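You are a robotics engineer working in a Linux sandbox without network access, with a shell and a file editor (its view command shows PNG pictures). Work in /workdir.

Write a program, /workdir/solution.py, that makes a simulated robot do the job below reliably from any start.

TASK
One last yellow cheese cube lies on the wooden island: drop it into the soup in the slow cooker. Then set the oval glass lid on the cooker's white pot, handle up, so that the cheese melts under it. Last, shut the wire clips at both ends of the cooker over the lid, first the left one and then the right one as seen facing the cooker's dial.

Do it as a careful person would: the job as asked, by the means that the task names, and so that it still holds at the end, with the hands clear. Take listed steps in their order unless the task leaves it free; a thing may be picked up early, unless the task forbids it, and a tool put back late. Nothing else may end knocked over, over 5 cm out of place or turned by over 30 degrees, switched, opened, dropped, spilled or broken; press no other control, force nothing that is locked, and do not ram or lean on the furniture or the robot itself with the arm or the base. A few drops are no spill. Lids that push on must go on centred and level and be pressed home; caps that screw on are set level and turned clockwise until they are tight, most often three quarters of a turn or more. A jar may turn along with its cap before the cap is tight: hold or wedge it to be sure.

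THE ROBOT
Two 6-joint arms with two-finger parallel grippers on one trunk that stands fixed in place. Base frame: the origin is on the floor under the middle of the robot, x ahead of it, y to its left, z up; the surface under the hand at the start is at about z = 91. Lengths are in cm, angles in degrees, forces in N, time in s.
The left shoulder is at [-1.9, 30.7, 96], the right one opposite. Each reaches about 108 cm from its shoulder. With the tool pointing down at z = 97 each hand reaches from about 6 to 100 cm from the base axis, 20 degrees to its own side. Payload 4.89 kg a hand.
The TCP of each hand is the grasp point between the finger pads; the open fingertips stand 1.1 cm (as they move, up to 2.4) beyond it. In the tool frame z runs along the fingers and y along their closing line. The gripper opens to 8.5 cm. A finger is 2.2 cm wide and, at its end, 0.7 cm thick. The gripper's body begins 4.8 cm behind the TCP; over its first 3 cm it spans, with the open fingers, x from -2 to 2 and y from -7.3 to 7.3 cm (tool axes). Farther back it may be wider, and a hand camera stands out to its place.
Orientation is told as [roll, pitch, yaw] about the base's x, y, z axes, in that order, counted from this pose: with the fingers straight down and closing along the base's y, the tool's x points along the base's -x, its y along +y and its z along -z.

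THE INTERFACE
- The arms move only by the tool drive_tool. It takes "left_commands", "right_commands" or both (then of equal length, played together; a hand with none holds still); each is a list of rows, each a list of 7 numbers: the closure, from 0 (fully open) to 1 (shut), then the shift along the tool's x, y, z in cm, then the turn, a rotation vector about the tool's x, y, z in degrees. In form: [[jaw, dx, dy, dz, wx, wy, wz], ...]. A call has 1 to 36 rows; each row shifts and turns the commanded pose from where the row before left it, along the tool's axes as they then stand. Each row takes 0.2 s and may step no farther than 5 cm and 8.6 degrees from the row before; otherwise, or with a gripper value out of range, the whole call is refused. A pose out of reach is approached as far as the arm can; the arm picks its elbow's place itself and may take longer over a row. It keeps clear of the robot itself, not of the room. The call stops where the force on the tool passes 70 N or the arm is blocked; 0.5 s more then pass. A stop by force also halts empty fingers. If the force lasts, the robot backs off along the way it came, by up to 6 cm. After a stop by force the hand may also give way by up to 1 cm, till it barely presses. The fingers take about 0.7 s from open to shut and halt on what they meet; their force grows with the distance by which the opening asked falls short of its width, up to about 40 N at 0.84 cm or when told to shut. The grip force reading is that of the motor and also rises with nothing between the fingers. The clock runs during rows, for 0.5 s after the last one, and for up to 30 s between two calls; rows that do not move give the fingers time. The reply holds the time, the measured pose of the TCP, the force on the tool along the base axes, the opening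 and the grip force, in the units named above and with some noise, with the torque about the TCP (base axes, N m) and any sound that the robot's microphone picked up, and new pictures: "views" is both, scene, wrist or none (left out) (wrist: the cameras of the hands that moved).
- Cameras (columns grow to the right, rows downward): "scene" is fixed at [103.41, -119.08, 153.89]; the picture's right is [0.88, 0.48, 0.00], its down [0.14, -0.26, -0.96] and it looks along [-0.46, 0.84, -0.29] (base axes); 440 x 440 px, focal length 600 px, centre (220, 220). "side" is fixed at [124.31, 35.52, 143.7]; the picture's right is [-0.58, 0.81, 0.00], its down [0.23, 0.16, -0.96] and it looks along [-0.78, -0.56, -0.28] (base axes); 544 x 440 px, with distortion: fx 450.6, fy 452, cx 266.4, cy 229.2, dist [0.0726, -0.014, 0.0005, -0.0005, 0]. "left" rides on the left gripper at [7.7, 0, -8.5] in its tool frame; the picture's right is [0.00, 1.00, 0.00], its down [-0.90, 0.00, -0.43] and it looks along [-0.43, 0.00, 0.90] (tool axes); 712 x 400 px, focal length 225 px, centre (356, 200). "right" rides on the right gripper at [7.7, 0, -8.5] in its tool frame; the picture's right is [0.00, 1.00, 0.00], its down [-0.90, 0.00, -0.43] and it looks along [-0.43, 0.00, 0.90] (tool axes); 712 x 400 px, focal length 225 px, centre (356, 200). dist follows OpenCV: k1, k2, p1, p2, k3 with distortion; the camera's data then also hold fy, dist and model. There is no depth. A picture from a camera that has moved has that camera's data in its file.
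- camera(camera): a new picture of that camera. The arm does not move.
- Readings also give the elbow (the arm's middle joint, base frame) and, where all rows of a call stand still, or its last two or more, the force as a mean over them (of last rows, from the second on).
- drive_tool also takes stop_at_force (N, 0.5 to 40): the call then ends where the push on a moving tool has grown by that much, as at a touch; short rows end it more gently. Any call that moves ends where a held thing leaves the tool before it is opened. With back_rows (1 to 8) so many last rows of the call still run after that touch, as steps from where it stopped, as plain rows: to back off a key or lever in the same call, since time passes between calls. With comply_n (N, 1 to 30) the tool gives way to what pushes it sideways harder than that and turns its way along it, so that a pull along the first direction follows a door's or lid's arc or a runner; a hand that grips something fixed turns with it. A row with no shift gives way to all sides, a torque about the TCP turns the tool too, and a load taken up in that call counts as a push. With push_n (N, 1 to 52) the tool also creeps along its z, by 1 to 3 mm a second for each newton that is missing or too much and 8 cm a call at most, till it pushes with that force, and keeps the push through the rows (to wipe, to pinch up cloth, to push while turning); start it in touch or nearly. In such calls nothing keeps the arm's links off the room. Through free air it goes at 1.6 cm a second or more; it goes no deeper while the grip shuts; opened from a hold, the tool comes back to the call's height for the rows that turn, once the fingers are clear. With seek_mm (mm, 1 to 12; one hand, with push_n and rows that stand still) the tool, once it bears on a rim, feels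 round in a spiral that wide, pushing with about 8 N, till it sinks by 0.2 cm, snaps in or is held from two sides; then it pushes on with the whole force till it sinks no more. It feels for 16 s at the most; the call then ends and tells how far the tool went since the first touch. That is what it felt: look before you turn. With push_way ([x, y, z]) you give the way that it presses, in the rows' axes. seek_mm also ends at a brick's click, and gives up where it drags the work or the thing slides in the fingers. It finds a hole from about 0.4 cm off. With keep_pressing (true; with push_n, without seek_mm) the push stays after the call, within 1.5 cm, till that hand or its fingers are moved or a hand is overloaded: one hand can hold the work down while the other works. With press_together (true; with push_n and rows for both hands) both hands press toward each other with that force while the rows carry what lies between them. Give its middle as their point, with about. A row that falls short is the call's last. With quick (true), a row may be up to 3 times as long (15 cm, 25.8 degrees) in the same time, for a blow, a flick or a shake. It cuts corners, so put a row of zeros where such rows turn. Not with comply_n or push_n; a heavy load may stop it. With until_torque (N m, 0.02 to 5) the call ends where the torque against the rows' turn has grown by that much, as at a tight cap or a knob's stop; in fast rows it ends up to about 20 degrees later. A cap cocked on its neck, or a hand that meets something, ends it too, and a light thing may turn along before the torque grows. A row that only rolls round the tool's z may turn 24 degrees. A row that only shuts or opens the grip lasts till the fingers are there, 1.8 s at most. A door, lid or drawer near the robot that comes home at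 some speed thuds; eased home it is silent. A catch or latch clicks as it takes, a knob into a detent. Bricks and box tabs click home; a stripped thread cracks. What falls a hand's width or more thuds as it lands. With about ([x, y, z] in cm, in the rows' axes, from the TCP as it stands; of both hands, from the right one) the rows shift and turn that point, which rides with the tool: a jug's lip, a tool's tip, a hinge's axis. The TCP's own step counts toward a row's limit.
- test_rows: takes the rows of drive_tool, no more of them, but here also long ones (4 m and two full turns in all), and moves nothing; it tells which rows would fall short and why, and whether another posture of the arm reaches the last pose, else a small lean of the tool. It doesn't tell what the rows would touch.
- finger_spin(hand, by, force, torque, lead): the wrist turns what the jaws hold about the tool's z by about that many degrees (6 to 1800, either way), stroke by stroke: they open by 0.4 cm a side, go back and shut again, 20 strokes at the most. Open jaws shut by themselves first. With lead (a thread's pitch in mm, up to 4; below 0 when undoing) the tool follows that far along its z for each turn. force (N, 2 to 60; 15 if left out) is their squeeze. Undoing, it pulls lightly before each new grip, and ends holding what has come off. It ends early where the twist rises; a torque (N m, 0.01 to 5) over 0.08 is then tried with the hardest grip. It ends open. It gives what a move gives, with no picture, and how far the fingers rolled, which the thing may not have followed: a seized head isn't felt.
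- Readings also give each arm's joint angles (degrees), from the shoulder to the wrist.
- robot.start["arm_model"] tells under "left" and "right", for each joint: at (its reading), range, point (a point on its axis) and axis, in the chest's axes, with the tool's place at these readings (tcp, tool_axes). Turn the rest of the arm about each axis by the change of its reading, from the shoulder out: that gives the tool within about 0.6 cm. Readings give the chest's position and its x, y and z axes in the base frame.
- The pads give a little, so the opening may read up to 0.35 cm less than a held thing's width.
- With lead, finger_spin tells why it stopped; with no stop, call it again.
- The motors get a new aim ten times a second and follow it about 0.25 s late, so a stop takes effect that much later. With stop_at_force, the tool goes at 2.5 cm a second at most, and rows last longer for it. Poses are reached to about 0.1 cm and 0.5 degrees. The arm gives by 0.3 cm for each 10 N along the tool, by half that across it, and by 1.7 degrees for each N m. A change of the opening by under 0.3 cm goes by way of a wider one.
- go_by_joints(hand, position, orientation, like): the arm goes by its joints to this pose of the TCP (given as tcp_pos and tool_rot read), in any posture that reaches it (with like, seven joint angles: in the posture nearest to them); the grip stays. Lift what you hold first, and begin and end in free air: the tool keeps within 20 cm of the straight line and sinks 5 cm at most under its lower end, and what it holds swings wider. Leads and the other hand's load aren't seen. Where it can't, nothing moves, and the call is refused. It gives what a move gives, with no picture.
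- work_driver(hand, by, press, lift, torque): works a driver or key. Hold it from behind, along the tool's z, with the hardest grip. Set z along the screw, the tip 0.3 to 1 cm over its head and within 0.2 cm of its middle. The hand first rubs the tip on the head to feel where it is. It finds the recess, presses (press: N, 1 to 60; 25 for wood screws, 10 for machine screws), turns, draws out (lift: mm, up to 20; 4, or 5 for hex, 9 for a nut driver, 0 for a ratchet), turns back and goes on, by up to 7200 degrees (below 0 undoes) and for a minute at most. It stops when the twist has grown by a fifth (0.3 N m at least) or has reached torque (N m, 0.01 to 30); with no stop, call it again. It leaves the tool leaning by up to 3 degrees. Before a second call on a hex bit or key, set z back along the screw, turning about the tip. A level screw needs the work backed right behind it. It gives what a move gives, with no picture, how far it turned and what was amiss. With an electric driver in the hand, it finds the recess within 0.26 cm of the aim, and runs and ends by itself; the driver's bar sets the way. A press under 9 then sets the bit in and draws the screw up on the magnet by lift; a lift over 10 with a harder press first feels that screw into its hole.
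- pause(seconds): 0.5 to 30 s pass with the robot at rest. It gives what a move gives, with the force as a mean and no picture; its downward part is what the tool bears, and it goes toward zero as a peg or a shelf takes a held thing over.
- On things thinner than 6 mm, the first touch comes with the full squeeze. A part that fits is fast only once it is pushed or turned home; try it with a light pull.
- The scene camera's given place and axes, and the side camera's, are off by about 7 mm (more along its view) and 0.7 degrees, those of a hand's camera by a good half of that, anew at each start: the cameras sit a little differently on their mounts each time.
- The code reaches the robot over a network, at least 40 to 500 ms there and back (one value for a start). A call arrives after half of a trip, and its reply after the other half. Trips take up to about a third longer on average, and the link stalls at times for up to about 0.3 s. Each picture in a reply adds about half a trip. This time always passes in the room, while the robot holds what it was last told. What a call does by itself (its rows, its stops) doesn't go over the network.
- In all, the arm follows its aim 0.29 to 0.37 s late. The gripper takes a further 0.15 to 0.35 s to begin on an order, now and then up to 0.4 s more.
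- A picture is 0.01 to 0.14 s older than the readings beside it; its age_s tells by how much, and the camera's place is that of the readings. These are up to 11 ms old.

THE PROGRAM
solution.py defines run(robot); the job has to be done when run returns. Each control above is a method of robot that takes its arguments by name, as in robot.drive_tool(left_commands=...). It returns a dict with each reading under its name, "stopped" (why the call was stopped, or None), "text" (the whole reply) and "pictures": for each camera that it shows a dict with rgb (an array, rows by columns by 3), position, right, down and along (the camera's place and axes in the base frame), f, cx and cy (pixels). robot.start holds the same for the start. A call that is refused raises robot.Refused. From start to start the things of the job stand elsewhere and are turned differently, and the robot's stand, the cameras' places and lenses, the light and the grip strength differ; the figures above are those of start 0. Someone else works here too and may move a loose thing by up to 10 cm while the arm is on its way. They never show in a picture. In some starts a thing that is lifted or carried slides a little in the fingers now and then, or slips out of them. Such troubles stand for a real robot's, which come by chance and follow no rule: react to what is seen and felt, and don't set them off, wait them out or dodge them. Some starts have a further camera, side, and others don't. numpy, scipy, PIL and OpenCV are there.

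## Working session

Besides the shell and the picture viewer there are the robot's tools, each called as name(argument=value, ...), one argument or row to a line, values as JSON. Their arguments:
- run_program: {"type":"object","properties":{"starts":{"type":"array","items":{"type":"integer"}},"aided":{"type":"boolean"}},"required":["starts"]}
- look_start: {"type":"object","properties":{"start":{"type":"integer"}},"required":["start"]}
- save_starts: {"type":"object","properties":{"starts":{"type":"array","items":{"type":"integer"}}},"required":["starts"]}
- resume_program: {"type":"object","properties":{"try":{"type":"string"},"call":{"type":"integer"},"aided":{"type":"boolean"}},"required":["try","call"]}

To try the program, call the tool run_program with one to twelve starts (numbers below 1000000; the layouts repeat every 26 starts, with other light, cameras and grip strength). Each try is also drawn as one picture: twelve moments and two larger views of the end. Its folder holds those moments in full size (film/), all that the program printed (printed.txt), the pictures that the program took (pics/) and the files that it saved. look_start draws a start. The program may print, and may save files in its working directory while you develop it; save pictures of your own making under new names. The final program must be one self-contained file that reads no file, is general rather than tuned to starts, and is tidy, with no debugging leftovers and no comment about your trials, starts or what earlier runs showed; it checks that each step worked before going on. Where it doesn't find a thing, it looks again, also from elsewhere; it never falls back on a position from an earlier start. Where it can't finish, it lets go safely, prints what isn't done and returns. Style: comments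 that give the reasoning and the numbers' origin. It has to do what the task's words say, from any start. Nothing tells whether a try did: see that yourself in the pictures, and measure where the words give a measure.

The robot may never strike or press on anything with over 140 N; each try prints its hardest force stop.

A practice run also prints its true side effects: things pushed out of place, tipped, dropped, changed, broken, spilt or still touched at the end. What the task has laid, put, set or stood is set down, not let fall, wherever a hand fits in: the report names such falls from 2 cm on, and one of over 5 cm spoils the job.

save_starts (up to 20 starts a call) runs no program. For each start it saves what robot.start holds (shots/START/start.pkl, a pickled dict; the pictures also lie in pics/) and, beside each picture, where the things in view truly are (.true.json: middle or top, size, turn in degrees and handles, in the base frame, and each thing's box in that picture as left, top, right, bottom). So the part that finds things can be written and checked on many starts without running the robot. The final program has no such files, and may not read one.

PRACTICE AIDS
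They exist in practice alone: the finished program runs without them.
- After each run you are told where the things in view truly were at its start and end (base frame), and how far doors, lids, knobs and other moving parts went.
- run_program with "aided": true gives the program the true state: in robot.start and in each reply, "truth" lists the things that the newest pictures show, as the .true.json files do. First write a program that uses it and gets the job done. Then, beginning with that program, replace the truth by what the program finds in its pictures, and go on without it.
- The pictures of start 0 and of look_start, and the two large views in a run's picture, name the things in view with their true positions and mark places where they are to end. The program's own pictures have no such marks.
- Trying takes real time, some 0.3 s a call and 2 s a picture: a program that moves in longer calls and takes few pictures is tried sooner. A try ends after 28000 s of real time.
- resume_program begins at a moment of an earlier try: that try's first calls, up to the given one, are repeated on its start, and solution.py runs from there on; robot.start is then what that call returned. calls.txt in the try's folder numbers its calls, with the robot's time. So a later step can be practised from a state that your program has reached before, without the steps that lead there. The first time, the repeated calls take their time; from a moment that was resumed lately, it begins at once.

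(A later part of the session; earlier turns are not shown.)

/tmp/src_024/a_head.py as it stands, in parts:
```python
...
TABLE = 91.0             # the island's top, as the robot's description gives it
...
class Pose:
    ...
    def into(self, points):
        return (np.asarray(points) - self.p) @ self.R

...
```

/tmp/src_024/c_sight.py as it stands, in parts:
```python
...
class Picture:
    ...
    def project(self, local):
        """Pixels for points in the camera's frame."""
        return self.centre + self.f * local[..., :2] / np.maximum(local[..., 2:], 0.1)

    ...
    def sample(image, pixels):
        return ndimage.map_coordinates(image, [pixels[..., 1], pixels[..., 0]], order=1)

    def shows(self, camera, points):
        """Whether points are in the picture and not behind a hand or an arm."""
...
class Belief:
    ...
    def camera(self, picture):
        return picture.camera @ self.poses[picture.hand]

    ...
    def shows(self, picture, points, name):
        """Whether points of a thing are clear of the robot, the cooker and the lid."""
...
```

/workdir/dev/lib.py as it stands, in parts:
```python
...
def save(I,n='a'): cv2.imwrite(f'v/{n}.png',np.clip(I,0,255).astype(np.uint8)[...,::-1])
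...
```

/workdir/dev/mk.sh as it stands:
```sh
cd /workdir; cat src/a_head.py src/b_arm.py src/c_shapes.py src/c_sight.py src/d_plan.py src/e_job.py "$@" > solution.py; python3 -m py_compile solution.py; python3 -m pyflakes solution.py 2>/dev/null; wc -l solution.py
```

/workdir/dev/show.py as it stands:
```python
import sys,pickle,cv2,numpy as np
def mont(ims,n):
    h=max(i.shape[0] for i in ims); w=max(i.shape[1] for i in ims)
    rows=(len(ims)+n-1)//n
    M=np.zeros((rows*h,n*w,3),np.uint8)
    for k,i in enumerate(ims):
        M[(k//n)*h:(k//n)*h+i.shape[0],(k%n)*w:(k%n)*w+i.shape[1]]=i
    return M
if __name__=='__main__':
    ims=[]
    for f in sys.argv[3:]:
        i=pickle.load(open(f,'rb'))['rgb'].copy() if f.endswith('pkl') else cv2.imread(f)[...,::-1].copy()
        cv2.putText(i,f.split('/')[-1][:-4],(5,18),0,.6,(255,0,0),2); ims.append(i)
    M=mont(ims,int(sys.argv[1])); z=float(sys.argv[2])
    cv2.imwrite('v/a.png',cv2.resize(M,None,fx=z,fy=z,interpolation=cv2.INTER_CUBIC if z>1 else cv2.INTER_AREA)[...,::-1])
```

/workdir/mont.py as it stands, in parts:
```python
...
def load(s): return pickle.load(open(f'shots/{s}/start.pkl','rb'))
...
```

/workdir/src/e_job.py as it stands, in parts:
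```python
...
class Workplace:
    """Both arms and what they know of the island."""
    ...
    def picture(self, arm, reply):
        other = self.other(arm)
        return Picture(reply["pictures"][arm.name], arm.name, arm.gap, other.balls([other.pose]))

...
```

```bash
cd /workdir && sh dev/mk.sh && cat dev/lib.py | head -40; cat > dev/edge0.py <<'E'
import types,json
exec(open('dev/lib.py').read())
from PIL import Image
tiles=[]
for s in [0,7,6,10,21,22,900001,812345]:
    st=pickle.load(open(f'shots/{s}/start.pkl','rb'))
    rb=types.SimpleNamespace(start=st); w=Workplace(rb)
    row=[]
    for arm in w.arms:
        p=w.picture(arm,st)
        x,y=np.meshgrid(np.arange(70,5,-.4),np.arange(60,-70,-.4),indexing='ij')
        P=np.dstack([x,y,np.full_like(x,TABLE)])
        px=p.project(p.camera.into(P)); im=np.dstack([p.sample(p.rgb[...,c],px) for c in range(3)])*p.shows(p.camera,P)[...,None]
        row.append(im)
    tiles.append(np.hstack(row))
im=np.vstack([np.hstack(tiles[i:i+2]) for i in range(0,8,2)])
Image.fromarray(im.astype(np.uint8)).save('/tmp/edge0.png')
E
python3 dev/edge0.py
```

```text
1412 solution.py
import pickle,sys,glob,copy
sys.path.insert(0,'dev')
from show import mont
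for f in ('a_head','b_arm','c_shapes','c_sight','d_plan'): exec(open(f'src/{f}.py').read())
NOB=(np.zeros((0,3)),np.zeros(0))
def logs(pat): 
    for d in sorted(glob.glob('runs/'+pat)):
        try: yield d[5:],pickle.load(open(d+'/log.pkl','rb'))
        except FileNotFoundError: pass
def tpot(p): t=p['T']['stoneware crock']; return Pose.level(*t['centre'][:2],111.8,t['yaw'])
def tlid(p): t=p['T']['glass lid']; return Pose.level(*t['centre'][:2],t['centre'][2]-3.75,t['yaw'])
def tcube(p): t=p['T']['cheese cube']; return Pose.level(*t['centre'],t['yaw'])
def pic(p,balls=NOB): return Picture(p,p['hand'],p['gap'],balls)
def save(I,n='a'): cv2.imwrite(f'v/{n}.png',np.clip(I,0,255).astype(np.uint8)[...,::-1])
def rect(P,cam,frame,ra,rb,s=30,grid=1,gain=1,a=(1,0,0),b=(0,1,0),o=(0,0,0)):
    A,B=np.meshgrid(np.arange(ra[0],ra[1],1/s),np.arange(rb[1],rb[0],-1/s))
    uv=P.project(cam.into(frame.out(np.array(o)+A[...,None]*np.array(a)+B[...,None]*np.array(b)))).astype(np.float32)
    I=np.clip(cv2.remap(P.rgb,uv[...,0],uv[...,1],cv2.INTER_CUBIC)*gain,0,255).astype(np.uint8)
    if grid:
      for x in range(int(np.ceil(ra[0])),int(ra[1])+1):
        for y in range(int(np.ceil(rb[0])),int(rb[1])+1):
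            cv2.circle(I,(int((x-ra[0])*s),int((rb[1]-y)*s)),1 if x%5 or y%5 else 2,(255,0,0) if x%5 or y%5 else (0,255,0),-1)
        if s>25 or x%2==0: cv2.putText(I,str(x),(int((x-ra[0])*s)-6,12),0,.4,(255,255,0),1)
      for y in range(int(np.ceil(rb[0])),int(rb[1])+1): cv2.putText(I,str(y),(0,int((rb[1]-y)*s)+4),0,.4,(255,255,0),1)
    return I
def pic(p,balls=None): return Picture(p,p['hand'],p['gap'],p.get('balls',NOB) if balls is None else balls)
def bel(p):
    B=Belief(); B.poses={k:Pose(*v) for k,v in p['poses'].items()}; B.covariance=p['cov'].copy(); return B
def draw(B,name,P,z=2.5,reach=.3):
    shape,thing,cam=SHAPES[name],B.poses[name],B.camera(P); o=shape.wires.outline(thing.into(cam.p)); seen=B.shows(P,thing.out(o[0]),name)
    uv=P.project(cam.into(thing.out(o[0][seen]))); hits=B.compare(name,P,reach)[3]
    if len(uv)==0: return np.zeros((10,10,3),np.uint8)
    lo=np.maximum(uv.min(0).astype(int)-10,0); hi=uv.max(0).astype(int)+10
    if z<0: z=-z/max(hi-lo)
    I=cv2.resize(P.rgb[lo[1]:hi[1],lo[0]:hi[0]],None,fx=z,fy=z,interpolation=cv2.INTER_CUBIC).clip(0,255).astype(np.uint8)
    for a,h in zip(uv,hits): cv2.circle(I,tuple(((a-lo+.5)*z).astype(int).tolist()),1,(0,255,0) if h else (255,0,0),-1)
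    return ITraceback (most recent call last):
  File "/workdir/dev/edge0.py", line 7, in <module>
    rb=types.SimpleNamespace(start=st); w=Workplace(rb)
                                          ^^^^^^^^^
NameError: name 'Workplace' is not defined
```

View /tmp/edge0.png

```text
The path /tmp/edge0.png does not exist. Please provide a valid path.
```

```bash
cd /workdir && sed -i "s#^from PIL import Image#from PIL import Image\nexec(open('src/e_job.py').read())#" dev/edge0.py && python3 dev/edge0.py
```

```text
(no output)
```

View /tmp/edge0.png

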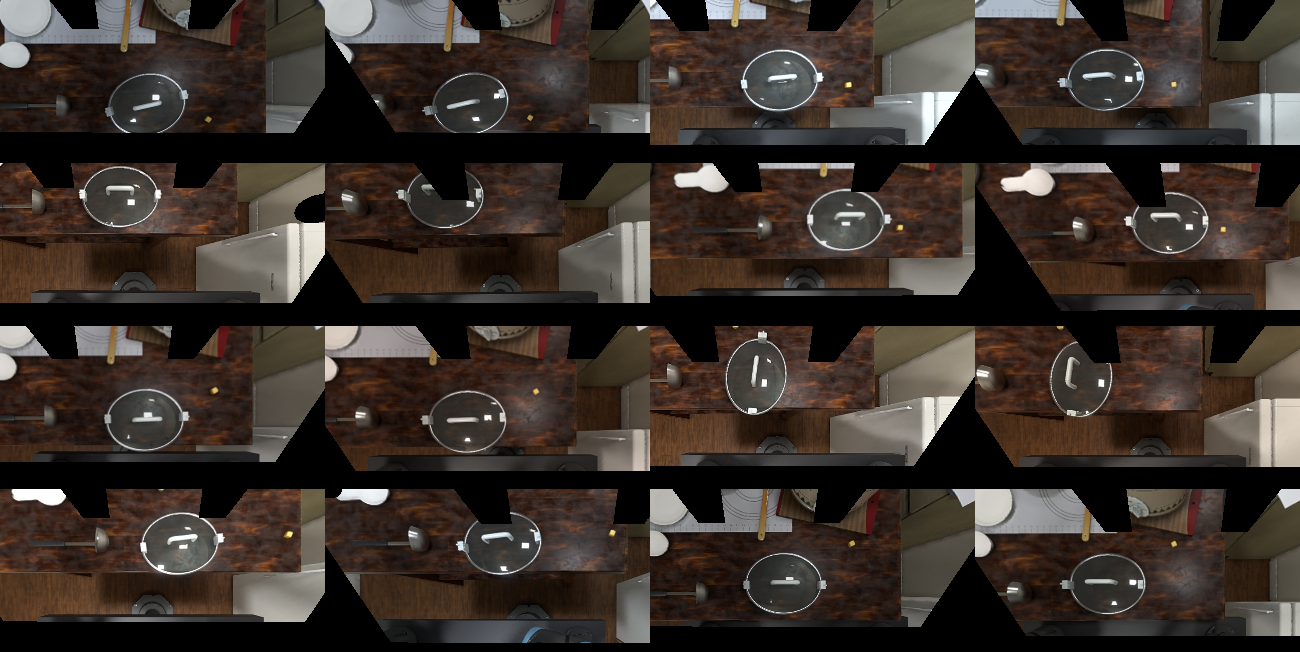

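```bash
cd /workdir && sh dev/mk.sh && awk 'length>100' solution.py | wc -l; grep -n "truth\|open(\|pickle\|_say\|trace\b" solution.py; md5sum solution.py
```

```text
1412 solution.py
0
389:    def retrace(self, path):
1275:                arm.retrace(way[1:])
ca55ffa370d7688e8d85d1d832dee165  solution.py
```

run_program(
  starts=[2000,2001,2002,2003,2004,2005,2006,2007,2008,2009,2010,2011],
)

```text
start 2000: the program ran to its end; ended at 200 s after 104 calls; force stops 0; side effects: none; picture: runs/026_start2000/film.png
truly, at the start (base frame, cm): cheese cube middle [36.2, -54.4, 91.8], turned 27.0 degrees; stoneware crock middle [80.0, -30.0, 105.5], turned -104.0 degrees; glass lid middle [42.0, -13.0, 94.8], turned -90.0 degrees; crock rim top [80.0, -30.0, 111.8], turned -104.0 degrees; left lid clip middle [84.8, -8.4, 111.1], turned to 16.0 degrees (shut 90.0, open 16.0); right lid clip middle [73.7, -51.2, 111.1], turned to 16.0 degrees (shut 90.0, open 16.0); potato chunk middle [70.3, -32.3, 109.3], turned -104.0 degrees; beef crumble middle [70.3, -30.7, 109.6], turned -104.0 degrees; beef crumble middle [72.8, -38.2, 109.9], turned -104.0 degrees; melting cheese piece middle [70.3, -27.2, 109.3], turned -104.0 degrees; beef crumble middle [73.8, -39.8, 109.9], turned -104.0 degrees; beef crumble middle [72.2, -29.8, 109.8], turned -104.0 degrees; potato chunk middle [72.7, -32.8, 109.3], turned -104.0 degrees; potato chunk middle [73.6, -35.8, 109.4], turned -104.0 degrees; beef crumble middle [71.4, -25.5, 109.4], turned -104.0 degrees; carrot piece middle [75.4, -38.2, 109.6], turned -104.0 degrees
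truly, at the end (base frame, cm): cheese cube middle [85.7, -27.4, 100.1], turned 65.0 degrees; stoneware crock middle [80.0, -30.0, 105.5], turned -104.0 degrees; glass lid middle [80.0, -30.0, 115.5], turned -104.0 degrees; crock rim top [80.0, -30.0, 111.8], turned -104.0 degrees; left lid clip middle [84.0, -11.6, 113.8], turned to 90.0 degrees (shut 90.0, open 16.0); right lid clip middle [74.5, -48.1, 113.8], turned to 90.0 degrees (shut 90.0, open 16.0)
truly, parts that move: left lid clip turns from 90 (shut) to 16 (open) degrees: 16 at the start, 16 to 90 on the way, 90 at the end; right lid clip turns from 90 (shut) to 16 (open) degrees: 16 at the start, 16 to 90 on the way, 90 at the end; heat dial turns from 0 (shut) to 180 (open) degrees: 60 at the start, 60 to 60 on the way, 60 at the end
Done: cheese in the soup.
Done: lid on the pot.
Done: left clip shut.
Done: right clip shut.

start 2001: the program ran to its end; ended at 188 s after 104 calls; force stops 0; side effects: none; picture: runs/026_start2001/film.png
truly, at the start (base frame, cm): cheese cube middle [35.9, -25.6, 91.8], turned 74.0 degrees; stoneware crock middle [70.0, -10.0, 105.5], turned -104.0 degrees; glass lid middle [31.7, 3.9, 94.8], turned -86.0 degrees; crock rim top [70.0, -10.0, 111.8], turned -104.0 degrees; left lid clip middle [74.8, 11.6, 111.1], turned to 16.0 degrees (shut 90.0, open 16.0); right lid clip middle [63.7, -31.2, 111.1], turned to 16.0 degrees (shut 90.0, open 16.0); melting cheese piece middle [60.3, -7.2, 109.3], turned -104.0 degrees; beef crumble middle [61.4, -5.5, 109.4], turned -104.0 degrees; celery piece middle [61.4, -7.1, 109.4], turned -104.0 degrees; potato chunk middle [63.3, -5.2, 109.7], turned -104.0 degrees; potato chunk middle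 [65.1, -1.5, 109.5], turned -104.0 degrees; beef crumble middle [60.3, -10.7, 109.6], turned -104.0 degrees; beef crumble middle [62.2, -9.8, 109.8], turned -104.0 degrees; beef crumble middle [63.7, -7.7, 109.6], turned -104.0 degrees; carrot piece middle [65.9, -3.9, 109.6], turned -104.0 degrees; potato chunk middle [60.3, -12.3, 109.3], turned -104.0 degrees
truly, at the end (base frame, cm): cheese cube middle [76.0, -7.4, 100.1], turned 54.0 degrees; stoneware crock middle [70.0, -10.0, 105.5], turned -104.0 degrees; glass lid middle [70.1, -10.1, 115.5], turned -104.0 degrees; crock rim top [70.0, -10.0, 111.8], turned -104.0 degrees; left lid clip middle [74.1, 8.4, 113.8], turned to 90.0 degrees (shut 90.0, open 16.0); right lid clip middle [64.5, -28.1, 113.8], turned to 90.0 degrees (shut 90.0, open 16.0)
truly, parts that move: left lid clip turns from 90 (shut) to 16 (open) degrees: 16 at the start, 16 to 90 on the way, 90 at the end; right lid clip turns from 90 (shut) to 16 (open) degrees: 16 at the start, 16 to 90 on the way, 90 at the end; heat dial turns from 0 (shut) to 180 (open) degrees: 60 at the start, 60 to 60 on the way, 60 at the end
Done: cheese in the soup.
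Done: lid on the pot.
Done: left clip shut.
Done: right clip shut.

start 2002: the program ran to its end; ended at 195 s after 106 calls; force stops 0; side effects: none; picture: runs/026_start2002/film.png
truly, at the start (base frame, cm): cheese cube middle [22.8, -21.9, 91.8], turned -34.0 degrees; stoneware crock middle [70.0, -15.0, 105.5], turned -104.0 degrees; glass lid middle [28.4, 1.9, 94.8], turned 103.0 degrees; crock rim top [70.0, -15.0, 111.8], turned -104.0 degrees; left lid clip middle [74.8, 6.6, 111.1], turned to 16.0 degrees (shut 90.0, open 16.0); right lid clip middle [63.7, -36.2, 111.1], turned to 16.0 degrees (shut 90.0, open 16.0); beef crumble middle [61.7, -22.4, 109.6], turned -104.0 degrees; beef crumble middle [62.8, -23.1, 109.9], turned -104.0 degrees; beef crumble middle [63.8, -24.8, 109.9], turned -104.0 degrees; potato chunk middle [60.3, -17.3, 109.3], turned -104.0 degrees; potato chunk middle [63.6, -20.8, 109.4], turned -104.0 degrees; celery piece middle [64.6, -22.6, 109.3], turned -104.0 degrees; potato chunk middle [65.9, -25.4, 109.5], turned -104.0 degrees; carrot piece middle [65.4, -23.2, 109.6], turned -104.0 degrees; beef crumble middle [60.3, -15.7, 109.6], turned -104.0 degrees; potato chunk middle [62.7, -17.8, 109.3], turned -104.0 degrees
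truly, at the end (base frame, cm): cheese cube middle [76.0, -12.3, 100.1], turned 66.0 degrees; stoneware crock middle [70.0, -15.0, 105.5], turned -104.0 degrees; glass lid middle [70.0, -15.0, 115.5], turned -104.0 degrees; crock rim top [70.0, -15.0, 111.8], turned -104.0 degrees; left lid clip middle [74.0, 3.4, 113.8], turned to 90.0 degrees (shut 90.0, open 16.0); right lid clip middle [64.5, -33.1, 113.8], turned to 90.0 degrees (shut 90.0, open 16.0)
truly, parts that move: left lid clip turns from 90 (shut) to 16 (open) degrees: 16 at the start, 16 to 90 on the way, 90 at the end; right lid clip turns from 90 (shut) to 16 (open) degrees: 16 at the start, 16 to 90 on the way, 90 at the end; heat dial turns from 0 (shut) to 180 (open) degrees: 60 at the start, 60 to 60 on the way, 60 at the end
Done: cheese in the soup.
Done: lid on the pot.
Done: left clip shut.
Done: right clip shut.

start 2003: the program ran to its end; ended at 165 s after 80 calls; force stops 0; side effects: none; picture: runs/026_start2003/film.png
truly, at the start (base frame, cm): cheese cube middle [47.6, -19.8, 91.8], turned -67.0 degrees; stoneware crock middle [70.0, -10.0, 105.5], turned -104.0 degrees; glass lid middle [32.0, 7.0, 94.8], turned -90.0 degrees; crock rim top [70.0, -10.0, 111.8], turned -104.0 degrees; left lid clip middle [74.8, 11.6, 111.1], turned to 16.0 degrees (shut 90.0, open 16.0); right lid clip middle [63.7, -31.2, 111.1], turned to 16.0 degrees (shut 90.0, open 16.0); potato chunk middle [60.3, -12.3, 109.3], turned -104.0 degrees; beef crumble middle [60.3, -10.7, 109.6], turned -104.0 degrees; beef crumble middle [61.7, -17.4, 109.6], turned -104.0 degrees; beef crumble middle [62.8, -18.2, 109.9], turned -104.0 degrees; melting cheese piece middle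 [60.3, -7.2, 109.3], turned -104.0 degrees; beef crumble middle [62.2, -9.8, 109.8], turned -104.0 degrees; potato chunk middle [62.7, -12.8, 109.3], turned -104.0 degrees; beef crumble middle [63.8, -19.8, 109.9], turned -104.0 degrees; potato chunk middle [63.6, -15.8, 109.4], turned -104.0 degrees; potato chunk middle [61.1, -10.9, 107.2], turned -104.0 degrees
truly, at the end (base frame, cm): cheese cube middle [76.2, -7.7, 100.1], turned 66.0 degrees; stoneware crock middle [70.0, -10.0, 105.5], turned -104.0 degrees; glass lid middle [70.1, -9.9, 115.5], turned -104.0 degrees; crock rim top [70.0, -10.0, 111.8], turned -104.0 degrees; left lid clip middle [74.1, 8.4, 113.8], turned to 90.0 degrees (shut 90.0, open 16.0); right lid clip middle [64.5, -28.1, 113.8], turned to 90.0 degrees (shut 90.0, open 16.0)
truly, parts that move: left lid clip turns from 90 (shut) to 16 (open) degrees: 16 at the start, 16 to 90 on the way, 90 at the end; right lid clip turns from 90 (shut) to 16 (open) degrees: 16 at the start, 16 to 90 on the way, 90 at the end; heat dial turns from 0 (shut) to 180 (open) degrees: 60 at the start, 60 to 60 on the way, 60 at the end
Done: cheese in the soup.
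Done: lid on the pot.
Done: left clip shut.
Done: right clip shut.

start 2004: the program ran to its end; ended at 163 s after 83 calls; force stops 0; side effects: none; picture: runs/026_start2004/film.png
truly, at the start (base frame, cm): cheese cube middle [45.6, -13.0, 91.8], turned -106.0 degrees; stoneware crock middle [70.0, -10.0, 105.5], turned -104.0 degrees; glass lid middle [31.3, 3.0, 94.8], turned 0.0 degrees; crock rim top [70.0, -10.0, 111.8], turned -104.0 degrees; left lid clip middle [74.8, 11.6, 111.1], turned to 16.0 degrees (shut 90.0, open 16.0); right lid clip middle [63.7, -31.2, 111.1], turned to 16.0 degrees (shut 90.0, open 16.0); potato chunk middle [60.3, -12.3, 109.3], turned -104.0 degrees; beef crumble middle [60.3, -10.7, 109.6], turned -104.0 degrees; beef crumble middle [61.7, -17.4, 109.6], turned -104.0 degrees; melting cheese piece middle [60.3, -7.2, 109.3], turned -104.0 degrees; beef crumble middle [62.8, -18.2, 109.9], turned -104.0 degrees; beef crumble middle [62.2, -9.8, 109.8], turned -104.0 degrees; potato chunk middle [62.7, -12.8, 109.3], turned -104.0 degrees; celery piece middle [61.4, -7.1, 109.4], turned -104.0 degrees; potato chunk middle [61.1, -10.9, 107.2], turned -104.0 degrees; beef crumble middle [63.8, -19.8, 109.9], turned -104.0 degrees
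truly, at the end (base frame, cm): cheese cube middle [75.6, -7.2, 100.1], turned 58.0 degrees; stoneware crock middle [70.0, -10.0, 105.5], turned -104.0 degrees; glass lid middle [70.1, -10.0, 115.5], turned -104.0 degrees; crock rim top [70.0, -10.0, 111.8], turned -104.0 degrees; left lid clip middle [74.1, 8.4, 113.8], turned to 90.0 degrees (shut 90.0, open 16.0); right lid clip middle [64.5, -28.1, 113.8], turned to 90.0 degrees (shut 90.0, open 16.0)
truly, parts that move: left lid clip turns from 90 (shut) to 16 (open) degrees: 16 at the start, 16 to 90 on the way, 90 at the end; right lid clip turns from 90 (shut) to 16 (open) degrees: 16 at the start, 16 to 90 on the way, 90 at the end; heat dial turns from 0 (shut) to 180 (open) degrees: 60 at the start, 60 to 60 on the way, 60 at the end
Done: cheese in the soup.
Done: lid on the pot.
Done: left clip shut.
Done: right clip shut.

start 2005: the program ran to its end; ended at 160 s after 83 calls; force stops 0; side effects: none; picture: runs/026_start2005/film.png
truly, at the start (base frame, cm): cheese cube middle [27.0, -31.1, 91.8], turned -43.0 degrees; stoneware crock middle [70.0, -15.0, 105.5], turned -104.0 degrees; glass lid middle [33.1, 0.2, 94.8], turned -84.0 degrees; crock rim top [70.0, -15.0, 111.8], turned -104.0 degrees; left lid clip middle [74.8, 6.6, 111.1], turned to 16.0 degrees (shut 90.0, open 16.0); right lid clip middle [63.7, -36.2, 111.1], turned to 16.0 degrees (shut 90.0, open 16.0); beef crumble middle [61.7, -22.4, 109.6], turned -104.0 degrees; potato chunk middle [60.3, -17.3, 109.3], turned -104.0 degrees; beef crumble middle [62.8, -23.1, 109.9], turned -104.0 degrees; beef crumble middle [60.3, -15.7, 109.6], turned -104.0 degrees; beef crumble middle [63.8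, -24.8, 109.9], turned -104.0 degrees; potato chunk middle [63.6, -20.8, 109.4], turned -104.0 degrees; potato chunk middle [62.7, -17.8, 109.3], turned -104.0 degrees; beef crumble middle [62.2, -14.8, 109.8], turned -104.0 degrees; carrot piece middle [65.4, -23.2, 109.6], turned -104.0 degrees; potato chunk middle [65.9, -25.4, 109.5], turned -104.0 degrees
truly, at the end (base frame, cm): cheese cube middle [75.9, -12.4, 100.1], turned 66.0 degrees; stoneware crock middle [70.0, -15.0, 105.5], turned -104.0 degrees; glass lid middle [70.0, -14.9, 115.5], turned -104.0 degrees; crock rim top [70.0, -15.0, 111.8], turned -104.0 degrees; left lid clip middle [74.1, 3.4, 113.8], turned to 90.0 degrees (shut 90.0, open 16.0); right lid clip middle [64.5, -33.1, 113.8], turned to 90.0 degrees (shut 90.0, open 16.0)
truly, parts that move: left lid clip turns from 90 (shut) to 16 (open) degrees: 16 at the start, 16 to 90 on the way, 90 at the end; right lid clip turns from 90 (shut) to 16 (open) degrees: 16 at the start, 16 to 90 on the way, 90 at the end; heat dial turns from 0 (shut) to 180 (open) degrees: 60 at the start, 60 to 60 on the way, 60 at the end
Done: cheese in the soup.
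Done: lid on the pot.
Done: left clip shut.
Done: right clip shut.

start 2006: the program ran to its end; ended at 163 s after 81 calls; force stops 0; side effects: none; picture: runs/026_start2006/film.png
truly, at the start (base frame, cm): cheese cube middle [27.4, -20.8, 91.8], turned 120.0 degrees; stoneware crock middle [70.0, -10.0, 105.5], turned -104.0 degrees; glass lid middle [32.0, 7.0, 94.8], turned -90.0 degrees; crock rim top [70.0, -10.0, 111.8], turned -104.0 degrees; left lid clip middle [74.8, 11.6, 111.1], turned to 16.0 degrees (shut 90.0, open 16.0); right lid clip middle [63.7, -31.2, 111.1], turned to 16.0 degrees (shut 90.0, open 16.0); beef crumble middle [61.7, -17.4, 109.6], turned -104.0 degrees; beef crumble middle [61.4, -5.5, 109.4], turned -104.0 degrees; beef crumble middle [62.8, -18.2, 109.9], turned -104.0 degrees; beef crumble middle [62.2, -9.8, 109.8], turned -104.0 degrees; celery piece middle [61.4, -7.1, 109.4], turned -104.0 degrees; potato chunk middle [65.1, -1.5, 109.5], turned -104.0 degrees; potato chunk middle [63.3, -5.2, 109.7], turned -104.0 degrees; potato chunk middle [62.7, -12.8, 109.3], turned -104.0 degrees; beef crumble middle [63.8, -19.8, 109.9], turned -104.0 degrees; potato chunk middle [63.6, -15.8, 109.4], turned -104.0 degrees
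truly, at the end (base frame, cm): cheese cube middle [76.0, -7.0, 100.1], turned 63.0 degrees; stoneware crock middle [70.0, -10.0, 105.5], turned -104.0 degrees; glass lid middle [70.1, -10.0, 115.5], turned -104.0 degrees; crock rim top [70.0, -10.0, 111.8], turned -104.0 degrees; left lid clip middle [74.1, 8.4, 113.8], turned to 90.0 degrees (shut 90.0, open 16.0); right lid clip middle [64.5, -28.1, 113.8], turned to 90.0 degrees (shut 90.0, open 16.0)
truly, parts that move: left lid clip turns from 90 (shut) to 16 (open) degrees: 16 at the start, 16 to 90 on the way, 90 at the end; right lid clip turns from 90 (shut) to 16 (open) degrees: 16 at the start, 16 to 90 on the way, 90 at the end; heat dial turns from 0 (shut) to 180 (open) degrees: 60 at the start, 60 to 60 on the way, 60 at the end
Done: cheese in the soup.
Done: lid on the pot.
Done: left clip shut.
Done: right clip shut.

start 2007: the program ran to its end; ended at 163 s after 83 calls; force stops 0; side effects: none; picture: runs/026_start2007/film.png
truly, at the start (base frame, cm): cheese cube middle [45.3, -19.5, 91.8], turned -166.0 degrees; stoneware crock middle [70.0, -10.0, 105.5], turned -104.0 degrees; glass lid middle [33.5, 5.7, 94.8], turned 85.0 degrees; crock rim top [70.0, -10.0, 111.8], turned -104.0 degrees; left lid clip middle [74.8, 11.6, 111.1], turned to 16.0 degrees (shut 90.0, open 16.0); right lid clip middle [63.7, -31.2, 111.1], turned to 16.0 degrees (shut 90.0, open 16.0); carrot piece middle [60.5, -16.8, 109.6], turned -104.0 degrees; potato chunk middle [60.3, -12.3, 109.3], turned -104.0 degrees; beef crumble middle [61.7, -17.4, 109.6], turned -104.0 degrees; beef crumble middle [60.3, -10.7, 109.6], turned -104.0 degrees; beef crumble middle [62.8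, -18.2, 109.9], turned -104.0 degrees; melting cheese piece middle [60.3, -7.2, 109.3], turned -104.0 degrees; beef crumble middle [61.4, -5.5, 109.4], turned -104.0 degrees; beef crumble middle [62.2, -9.8, 109.8], turned -104.0 degrees; beef crumble middle [63.8, -19.8, 109.9], turned -104.0 degrees; potato chunk middle [62.7, -12.8, 109.3], turned -104.0 degrees
truly, at the end (base frame, cm): cheese cube middle [75.7, -7.3, 100.1], turned 58.0 degrees; stoneware crock middle [70.0, -10.0, 105.5], turned -104.0 degrees; glass lid middle [70.0, -10.1, 115.5], turned -104.0 degrees; crock rim top [70.0, -10.0, 111.8], turned -104.0 degrees; left lid clip middle [74.1, 8.4, 113.8], turned to 90.0 degrees (shut 90.0, open 16.0); right lid clip middle [64.5, -28.1, 113.8], turned to 90.0 degrees (shut 90.0, open 16.0)
truly, parts that move: left lid clip turns from 90 (shut) to 16 (open) degrees: 16 at the start, 16 to 90 on the way, 90 at the end; right lid clip turns from 90 (shut) to 16 (open) degrees: 16 at the start, 16 to 90 on the way, 90 at the end; heat dial turns from 0 (shut) to 180 (open) degrees: 60 at the start, 60 to 60 on the way, 60 at the end
Done: cheese in the soup.
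Done: lid on the pot.
Done: left clip shut.
Done: right clip shut.

start 2008: the program ran to its end; ended at 198 s after 80 calls; force stops 0; side effects: none; picture: runs/026_start2008/film.png
truly, at the start (base frame, cm): cheese cube middle [71.3, -13.8, 91.8], turned -101.0 degrees; stoneware crock middle [95.0, -5.0, 105.5], turned -104.0 degrees; glass lid middle [57.0, 12.0, 94.8], turned -90.0 degrees; crock rim top [95.0, -5.0, 111.8], turned -104.0 degrees; left lid clip middle [99.8, 16.6, 111.1], turned to 16.0 degrees (shut 90.0, open 16.0); right lid clip middle [88.7, -26.2, 111.1], turned to 16.0 degrees (shut 90.0, open 16.0)
truly, at the end (base frame, cm): cheese cube middle [97.6, -6.4, 100.0], turned -69.0 degrees; stoneware crock middle [95.0, -5.0, 105.5], turned -104.0 degrees; glass lid middle [94.9, -5.0, 115.5], turned -104.0 degrees; crock rim top [95.0, -5.0, 111.8], turned -104.0 degrees; left lid clip middle [99.1, 13.4, 113.8], turned to 90.0 degrees (shut 90.0, open 16.0); right lid clip middle [89.5, -23.1, 113.8], turned to 90.0 degrees (shut 90.0, open 16.0)
truly, parts that move: left lid clip turns from 90 (shut) to 16 (open) degrees: 16 at the start, 16 to 90 on the way, 90 at the end; right lid clip turns from 90 (shut) to 16 (open) degrees: 16 at the start, 16 to 90 on the way, 90 at the end; heat dial turns from 0 (shut) to 180 (open) degrees: 60 at the start, 60 to 60 on the way, 60 at the end
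Done: cheese in the soup.
Done: lid on the pot.
Done: left clip shut.
Done: right clip shut.

start 2009: the program ran to its end; ended at 178 s after 78 calls; force stops 0; side effects: none; picture: runs/026_start2009/film.png
truly, at the start (base frame, cm): cheese cube middle [36.0, -19.2, 91.8], turned -87.0 degrees; stoneware crock middle [80.0, 0.0, 105.5], turned -104.0 degrees; glass lid middle [37.9, 7.8, 94.8], turned -85.0 degrees; crock rim top [80.0, 0.0, 111.8], turned -104.0 degrees; left lid clip middle [84.8, 21.6, 111.1], turned to 16.0 degrees (shut 90.0, open 16.0); right lid clip middle [73.7, -21.2, 111.1], turned to 16.0 degrees (shut 90.0, open 16.0); melting cheese piece middle [70.3, 2.8, 109.3], turned -104.0 degrees; beef crumble middle [71.4, 4.5, 109.4], turned -104.0 degrees; celery piece middle [71.4, 2.9, 109.4], turned -104.0 degrees; beef crumble middle [70.3, -0.7, 109.6], turned -104.0 degrees; potato chunk middle [70.3, -2.3, 109.3], turned -104.0 degrees; potato chunk middle [73.3, 4.8, 109.7], turned -104.0 degrees; beef crumble middle [72.2, 0.2, 109.8], turned -104.0 degrees; potato chunk middle [72.5, 5.3, 107.0], turned -104.0 degrees
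truly, at the end (base frame, cm): cheese cube middle [85.9, 2.2, 100.1], turned 64.0 degrees; stoneware crock middle [80.0, 0.0, 105.5], turned -104.0 degrees; glass lid middle [80.1, 0.1, 115.5], turned -104.0 degrees; crock rim top [80.0, 0.0, 111.8], turned -104.0 degrees; left lid clip middle [84.1, 18.4, 113.8], turned to 90.0 degrees (shut 90.0, open 16.0); right lid clip middle [74.5, -18.1, 113.8], turned to 90.0 degrees (shut 90.0, open 16.0)
truly, parts that move: left lid clip turns from 90 (shut) to 16 (open) degrees: 16 at the start, 16 to 90 on the way, 90 at the end; right lid clip turns from 90 (shut) to 16 (open) degrees: 16 at the start, 16 to 90 on the way, 90 at the end; heat dial turns from 0 (shut) to 180 (open) degrees: 60 at the start, 60 to 60 on the way, 60 at the end
Done: cheese in the soup.
Done: lid on the pot.
Done: left clip shut.
Done: right clip shut.

start 2010: the program ran to its end; ended at 275 s after 127 calls; force stops 0; side effects: none; picture: runs/026_start2010/film.png
truly, at the start (base frame, cm): cheese cube middle [70.8, -29.0, 91.8], turned -151.0 degrees; stoneware crock middle [95.0, -5.0, 105.5], turned -104.0 degrees; glass lid middle [53.1, 1.6, 94.8], turned 76.0 degrees; crock rim top [95.0, -5.0, 111.8], turned -104.0 degrees; left lid clip middle [99.8, 16.6, 111.1], turned to 16.0 degrees (shut 90.0, open 16.0); right lid clip middle [88.7, -26.2, 111.1], turned to 16.0 degrees (shut 90.0, open 16.0)
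truly, at the end (base frame, cm): cheese cube middle [96.6, -5.6, 100.1], turned 54.0 degrees; stoneware crock middle [95.0, -5.0, 105.5], turned -104.0 degrees; glass lid middle [95.1, -5.0, 115.5], turned -103.0 degrees; crock rim top [95.0, -5.0, 111.8], turned -104.0 degrees; left lid clip middle [99.1, 13.4, 113.8], turned to 90.0 degrees (shut 90.0, open 16.0); right lid clip middle [89.5, -23.1, 113.8], turned to 90.0 degrees (shut 90.0, open 16.0)
truly, parts that move: left lid clip turns from 90 (shut) to 16 (open) degrees: 16 at the start, 16 to 90 on the way, 90 at the end; right lid clip turns from 90 (shut) to 16 (open) degrees: 16 at the start, 16 to 90 on the way, 90 at the end; heat dial turns from 0 (shut) to 180 (open) degrees: 60 at the start, 60 to 60 on the way, 60 at the end
Done: cheese in the soup.
Done: lid on the pot.
Done: left clip shut.
Done: right clip shut.

start 2011: the program ran to its end; ended at 178 s after 83 calls; force stops 0; side effects: none; picture: runs/026_start2011/film.png
truly, at the start (base frame, cm): cheese cube middle [45.5, -17.3, 91.8], turned -170.0 degrees; stoneware crock middle [80.0, 0.0, 105.5], turned -104.0 degrees; glass lid middle [40.7, 12.3, 94.8], turned -84.0 degrees; crock rim top [80.0, 0.0, 111.8], turned -104.0 degrees; left lid clip middle [84.8, 21.6, 111.1], turned to 16.0 degrees (shut 90.0, open 16.0); right lid clip middle [73.7, -21.2, 111.1], turned to 16.0 degrees (shut 90.0, open 16.0); beef crumble middle [71.7, -7.4, 109.6], turned -104.0 degrees; potato chunk middle [70.3, -2.3, 109.3], turned -104.0 degrees; beef crumble middle [70.3, -0.7, 109.6], turned -104.0 degrees; beef crumble middle [72.8, -8.1, 109.9], turned -104.0 degrees; beef crumble middle [73.8, -9.8,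 109.9], turned -104.0 degrees; melting cheese piece middle [70.3, 2.8, 109.3], turned -104.0 degrees; potato chunk middle [72.7, -2.8, 109.3], turned -104.0 degrees; beef crumble middle [72.2, 0.2, 109.8], turned -104.0 degrees; potato chunk middle [73.6, -5.8, 109.4], turned -104.0 degrees; potato chunk middle [71.1, -0.9, 107.2], turned -104.0 degrees
truly, at the end (base frame, cm): cheese cube middle [85.7, 2.5, 100.1], turned 55.0 degrees; stoneware crock middle [80.0, 0.0, 105.5], turned -104.0 degrees; glass lid middle [80.2, 0.0, 115.5], turned -104.0 degrees; crock rim top [80.0, 0.0, 111.8], turned -104.0 degrees; left lid clip middle [84.1, 18.4, 113.8], turned to 90.0 degrees (shut 90.0, open 16.0); right lid clip middle [74.5, -18.1, 113.8], turned to 90.0 degrees (shut 90.0, open 16.0)
truly, parts that move: left lid clip turns from 90 (shut) to 16 (open) degrees: 16 at the start, 16 to 90 on the way, 90 at the end; right lid clip turns from 90 (shut) to 16 (open) degrees: 16 at the start, 16 to 90 on the way, 90 at the end; heat dial turns from 0 (shut) to 180 (open) degrees: 60 at the start, 60 to 60 on the way, 60 at the end
Done: cheese in the soup.
Done: lid on the pot.
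Done: left clip shut.
Done: right clip shut.
```

```bash
cd /workdir && md5sum solution.py && ls runs/026_start2000 && sed -n 1,110p runs/026_start2000/calls.txt | cut -c1-170
```

```text
ca55ffa370d7688e8d85d1d832dee165  solution.py
calls.txt
film
film.png
pics
printed.txt
solution.py
1 1.8 s drive_tool
2 1.8 s camera
3 3.7 s drive_tool
4 3.8 s camera
5 9.8 s drive_tool
6 9.9 s camera
7 12.4 s drive_tool
8 12.5 s camera
9 26.4 s drive_tool
10 31.5 s drive_tool
11 35.3 s drive_tool
12 35.3 s camera
13 39.3 s drive_tool
14 39.3 s camera
15 41.7 s drive_tool
16 41.8 s camera
17 42.8 s drive_tool
18 43.8 s drive_tool
19 44.7 s drive_tool
20 47.1 s drive_tool
21 48.7 s drive_tool
22 49.7 s pause
23 53.9 s drive_tool
24 55.0 s pause
25 55.0 s camera
26 59.7 s drive_tool
27 61.2 s drive_tool
28 62.6 s drive_tool
29 64.1 s drive_tool
30 65.2 s pause
31 66.8 s drive_tool
32 70.3 s drive_tool
33 70.4 s camera
34 74.8 s drive_tool
35 74.9 s camera
36 77.8 s drive_tool
37 77.8 s camera
38 78.8 s drive_tool
39 80.4 s drive_tool
40 81.5 s pause
41 86.0 s drive_tool
42 87.1 s pause
43 91.9 s drive_tool
44 92.0 s camera
45 92.1 s camera
46 92.2 s camera
47 94.5 s drive_tool
48 95.6 s pause
49 95.7 s camera
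50 95.8 s camera
51 96.9 s drive_tool
52 97.8 s drive_tool
53 98.8 s drive_tool
54 102.0 s drive_tool
55 103.5 s drive_tool
56 104.9 s drive_tool
57 106.8 s drive_tool
58 106.8 s camera
59 109.3 s drive_tool
60 109.4 s camera
61 110.7 s drive_tool
62 115.6 s drive_tool
63 117.6 s drive_tool
64 117.7 s camera
65 122.0 s drive_tool
66 122.0 s camera
67 124.9 s drive_tool
68 125.0 s camera
69 126.0 s drive_tool
70 126.9 s drive_tool
71 128.0 s drive_tool
72 129.6 s drive_tool
73 130.5 s drive_tool
74 131.5 s drive_tool
75 132.4 s drive_tool
76 133.3 s drive_tool
77 134.3 s drive_tool
78 135.6 s drive_tool
79 137.2 s drive_tool
80 142.3 s drive_tool
81 142.3 s camera
82 144.6 s drive_tool
83 144.7 s camera
84 148.8 s drive_tool
85 150.2 s drive_tool
86 150.3 s camera
87 152.3 s drive_tool
88 159.2 s drive_tool
89 163.6 s drive_tool
90 166.9 s drive_tool
91 168.3 s drive_tool
92 169.3 s drive_tool
93 170.4 s drive_tool
94 175.6 s drive_tool
95 179.3 s drive_tool
96 179.3 s camera
97 180.8 s drive_tool
98 185.1 s drive_tool
99 189.4 s drive_tool
100 192.9 s drive_tool
101 194.6 s drive_tool
102 195.5 s drive_tool
103 196.7 s drive_tool
104 200.4 s drive_tool
```

View /workdir/runs/026_start2000/film.png

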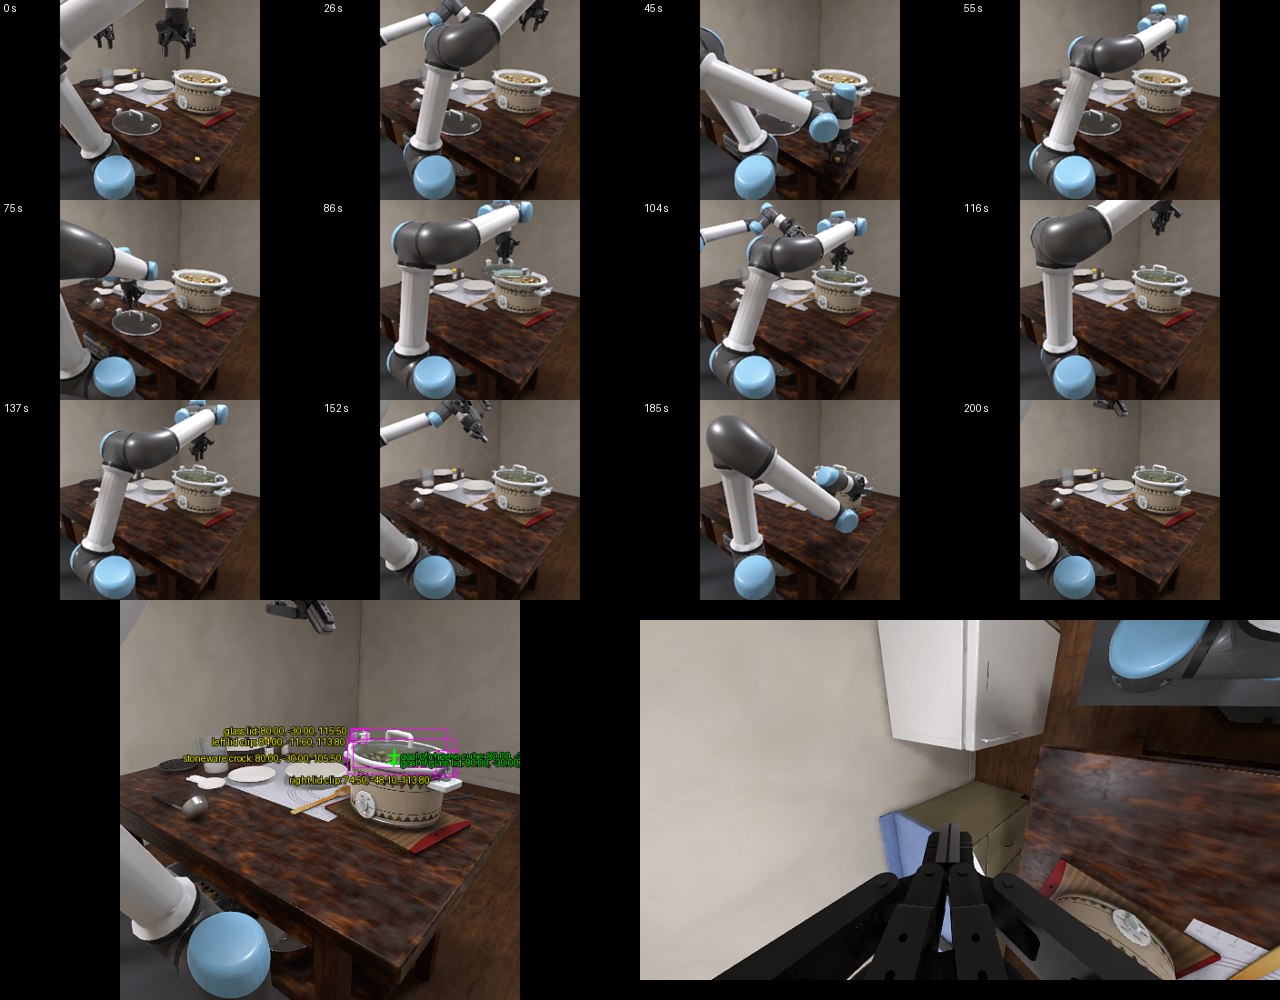

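```bash
cd /workdir && cat > dev/sig.sh <<'E'
for d in runs/$1; do printf "%s " ${d#runs/}; awk '{printf "%s", substr($4,1,1)}' $d/calls.txt; echo; done
E
sh dev/sig.sh '026*'; ls runs/026_start2001/pics | tr '\n' ' '
```

```text
026_start2000 dcdcdcdcdddcdcdcdddddpdpcddddpddcdcdcddpdpdcccdpccdddddddcdcdddcdcdcddddddddddddcdcddcdddddddddcdddddddd
026_start2001 dcdcdcdcdddcdcdcddddpdpcddddpddcdcdcddddpdpdcccdpccdddddddcdcdddcdcdcdddddddddddcdcddcdddddddddcdddddddd
026_start2002 dcdcdcdcdddcdcdcdddddpdpcddddpddcdcdcddddpdpdcccdpccdddddddcdcdddcdcdcddddddddddddcdcddcdddddddddcdddddddd
026_start2003 dcdcdcdcdddcdcdcdddddpdpcddddpddcdcdcddpdpdcccdpccddddddcdcddcdddddddddcdddddddd
026_start2004 dcdcdcdcdddcdcdcdddddpdpcddddpddcdcdcddddpdpdcccdpccdddddddcdcddcdddddddddcdddddddd
026_start2005 dcdcdcdcdddcdcdcddpdpcddddpddcdcdcddcdcdcddpdpdcccdpccdddddcdcddcdddddddddcdddddddd
026_start2006 dcdcdcdcdddcdcdcdddddpdpcddddpddcdcdcdddpdpdcccdpccddddddcdcddcdddddddddcdddddddd
026_start2007 dcdcdcdcdddcdcdcdddddpdpcddddpddcdcdcddddpdpdcccdpccdddddddcdcddcdddddddddcdddddddd
026_start2008 dcdcdcdcdddcdcdcdddpdpcddddpddcdcdcddddpdpdcccdpccddddddcdcddcdddddddddcdddddddd
026_start2009 dcdcdcdcdddcdcdcddpdpcddddpddcdcdcddpdpdcccdpccdddddddcdcddcdddddddddcdddddddd
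026_start2010 dcdcdcdcdddcdcdcdddddpdpcddddpdddcdcdcdddpdpdddddcdcdddcdcdcddddpdpdcccdpccdddddcdcdddcdcdcddddddddddddcdcddcdddddddddcdddddddd
026_start2011 dcdcdcdcdddcdcdcdddddpdpcddddpddcdcdcddddpdpdcccdpccdddddddcdcddcdddddddddcdddddddd
000_left.json 000_left.png 000_right.json 000_right.png 000_scene.json 000_scene.png 000_side.json 000_side.png 002_left.json 002_left.png 004_right.json 004_right.png 007_left.json 007_left.png 009_right.json 009_right.png 015_right.json 015_right.png 017_right.json 017_right.png 020_right.json 020_right.png 030_right.json 030_right.png 041_right.json 041_right.png 043_right.json 043_right.png 046_right.json 046_right.png 057_left.json 057_left.png 058_left.json 058_left.png 059_right.json 059_right.png 063_left.json 063_left.png 064_right.json 064_right.png 074_left.json 074_left.png 076_right.json 076_right.png 081_right.json 081_right.png 084_right.json 084_right.png 086_right.json 086_right.png 100_left.json 100_left.png 102_right.json 102_right.png 106_left.json 106_left.png 119_right.json 119_right.png 
```

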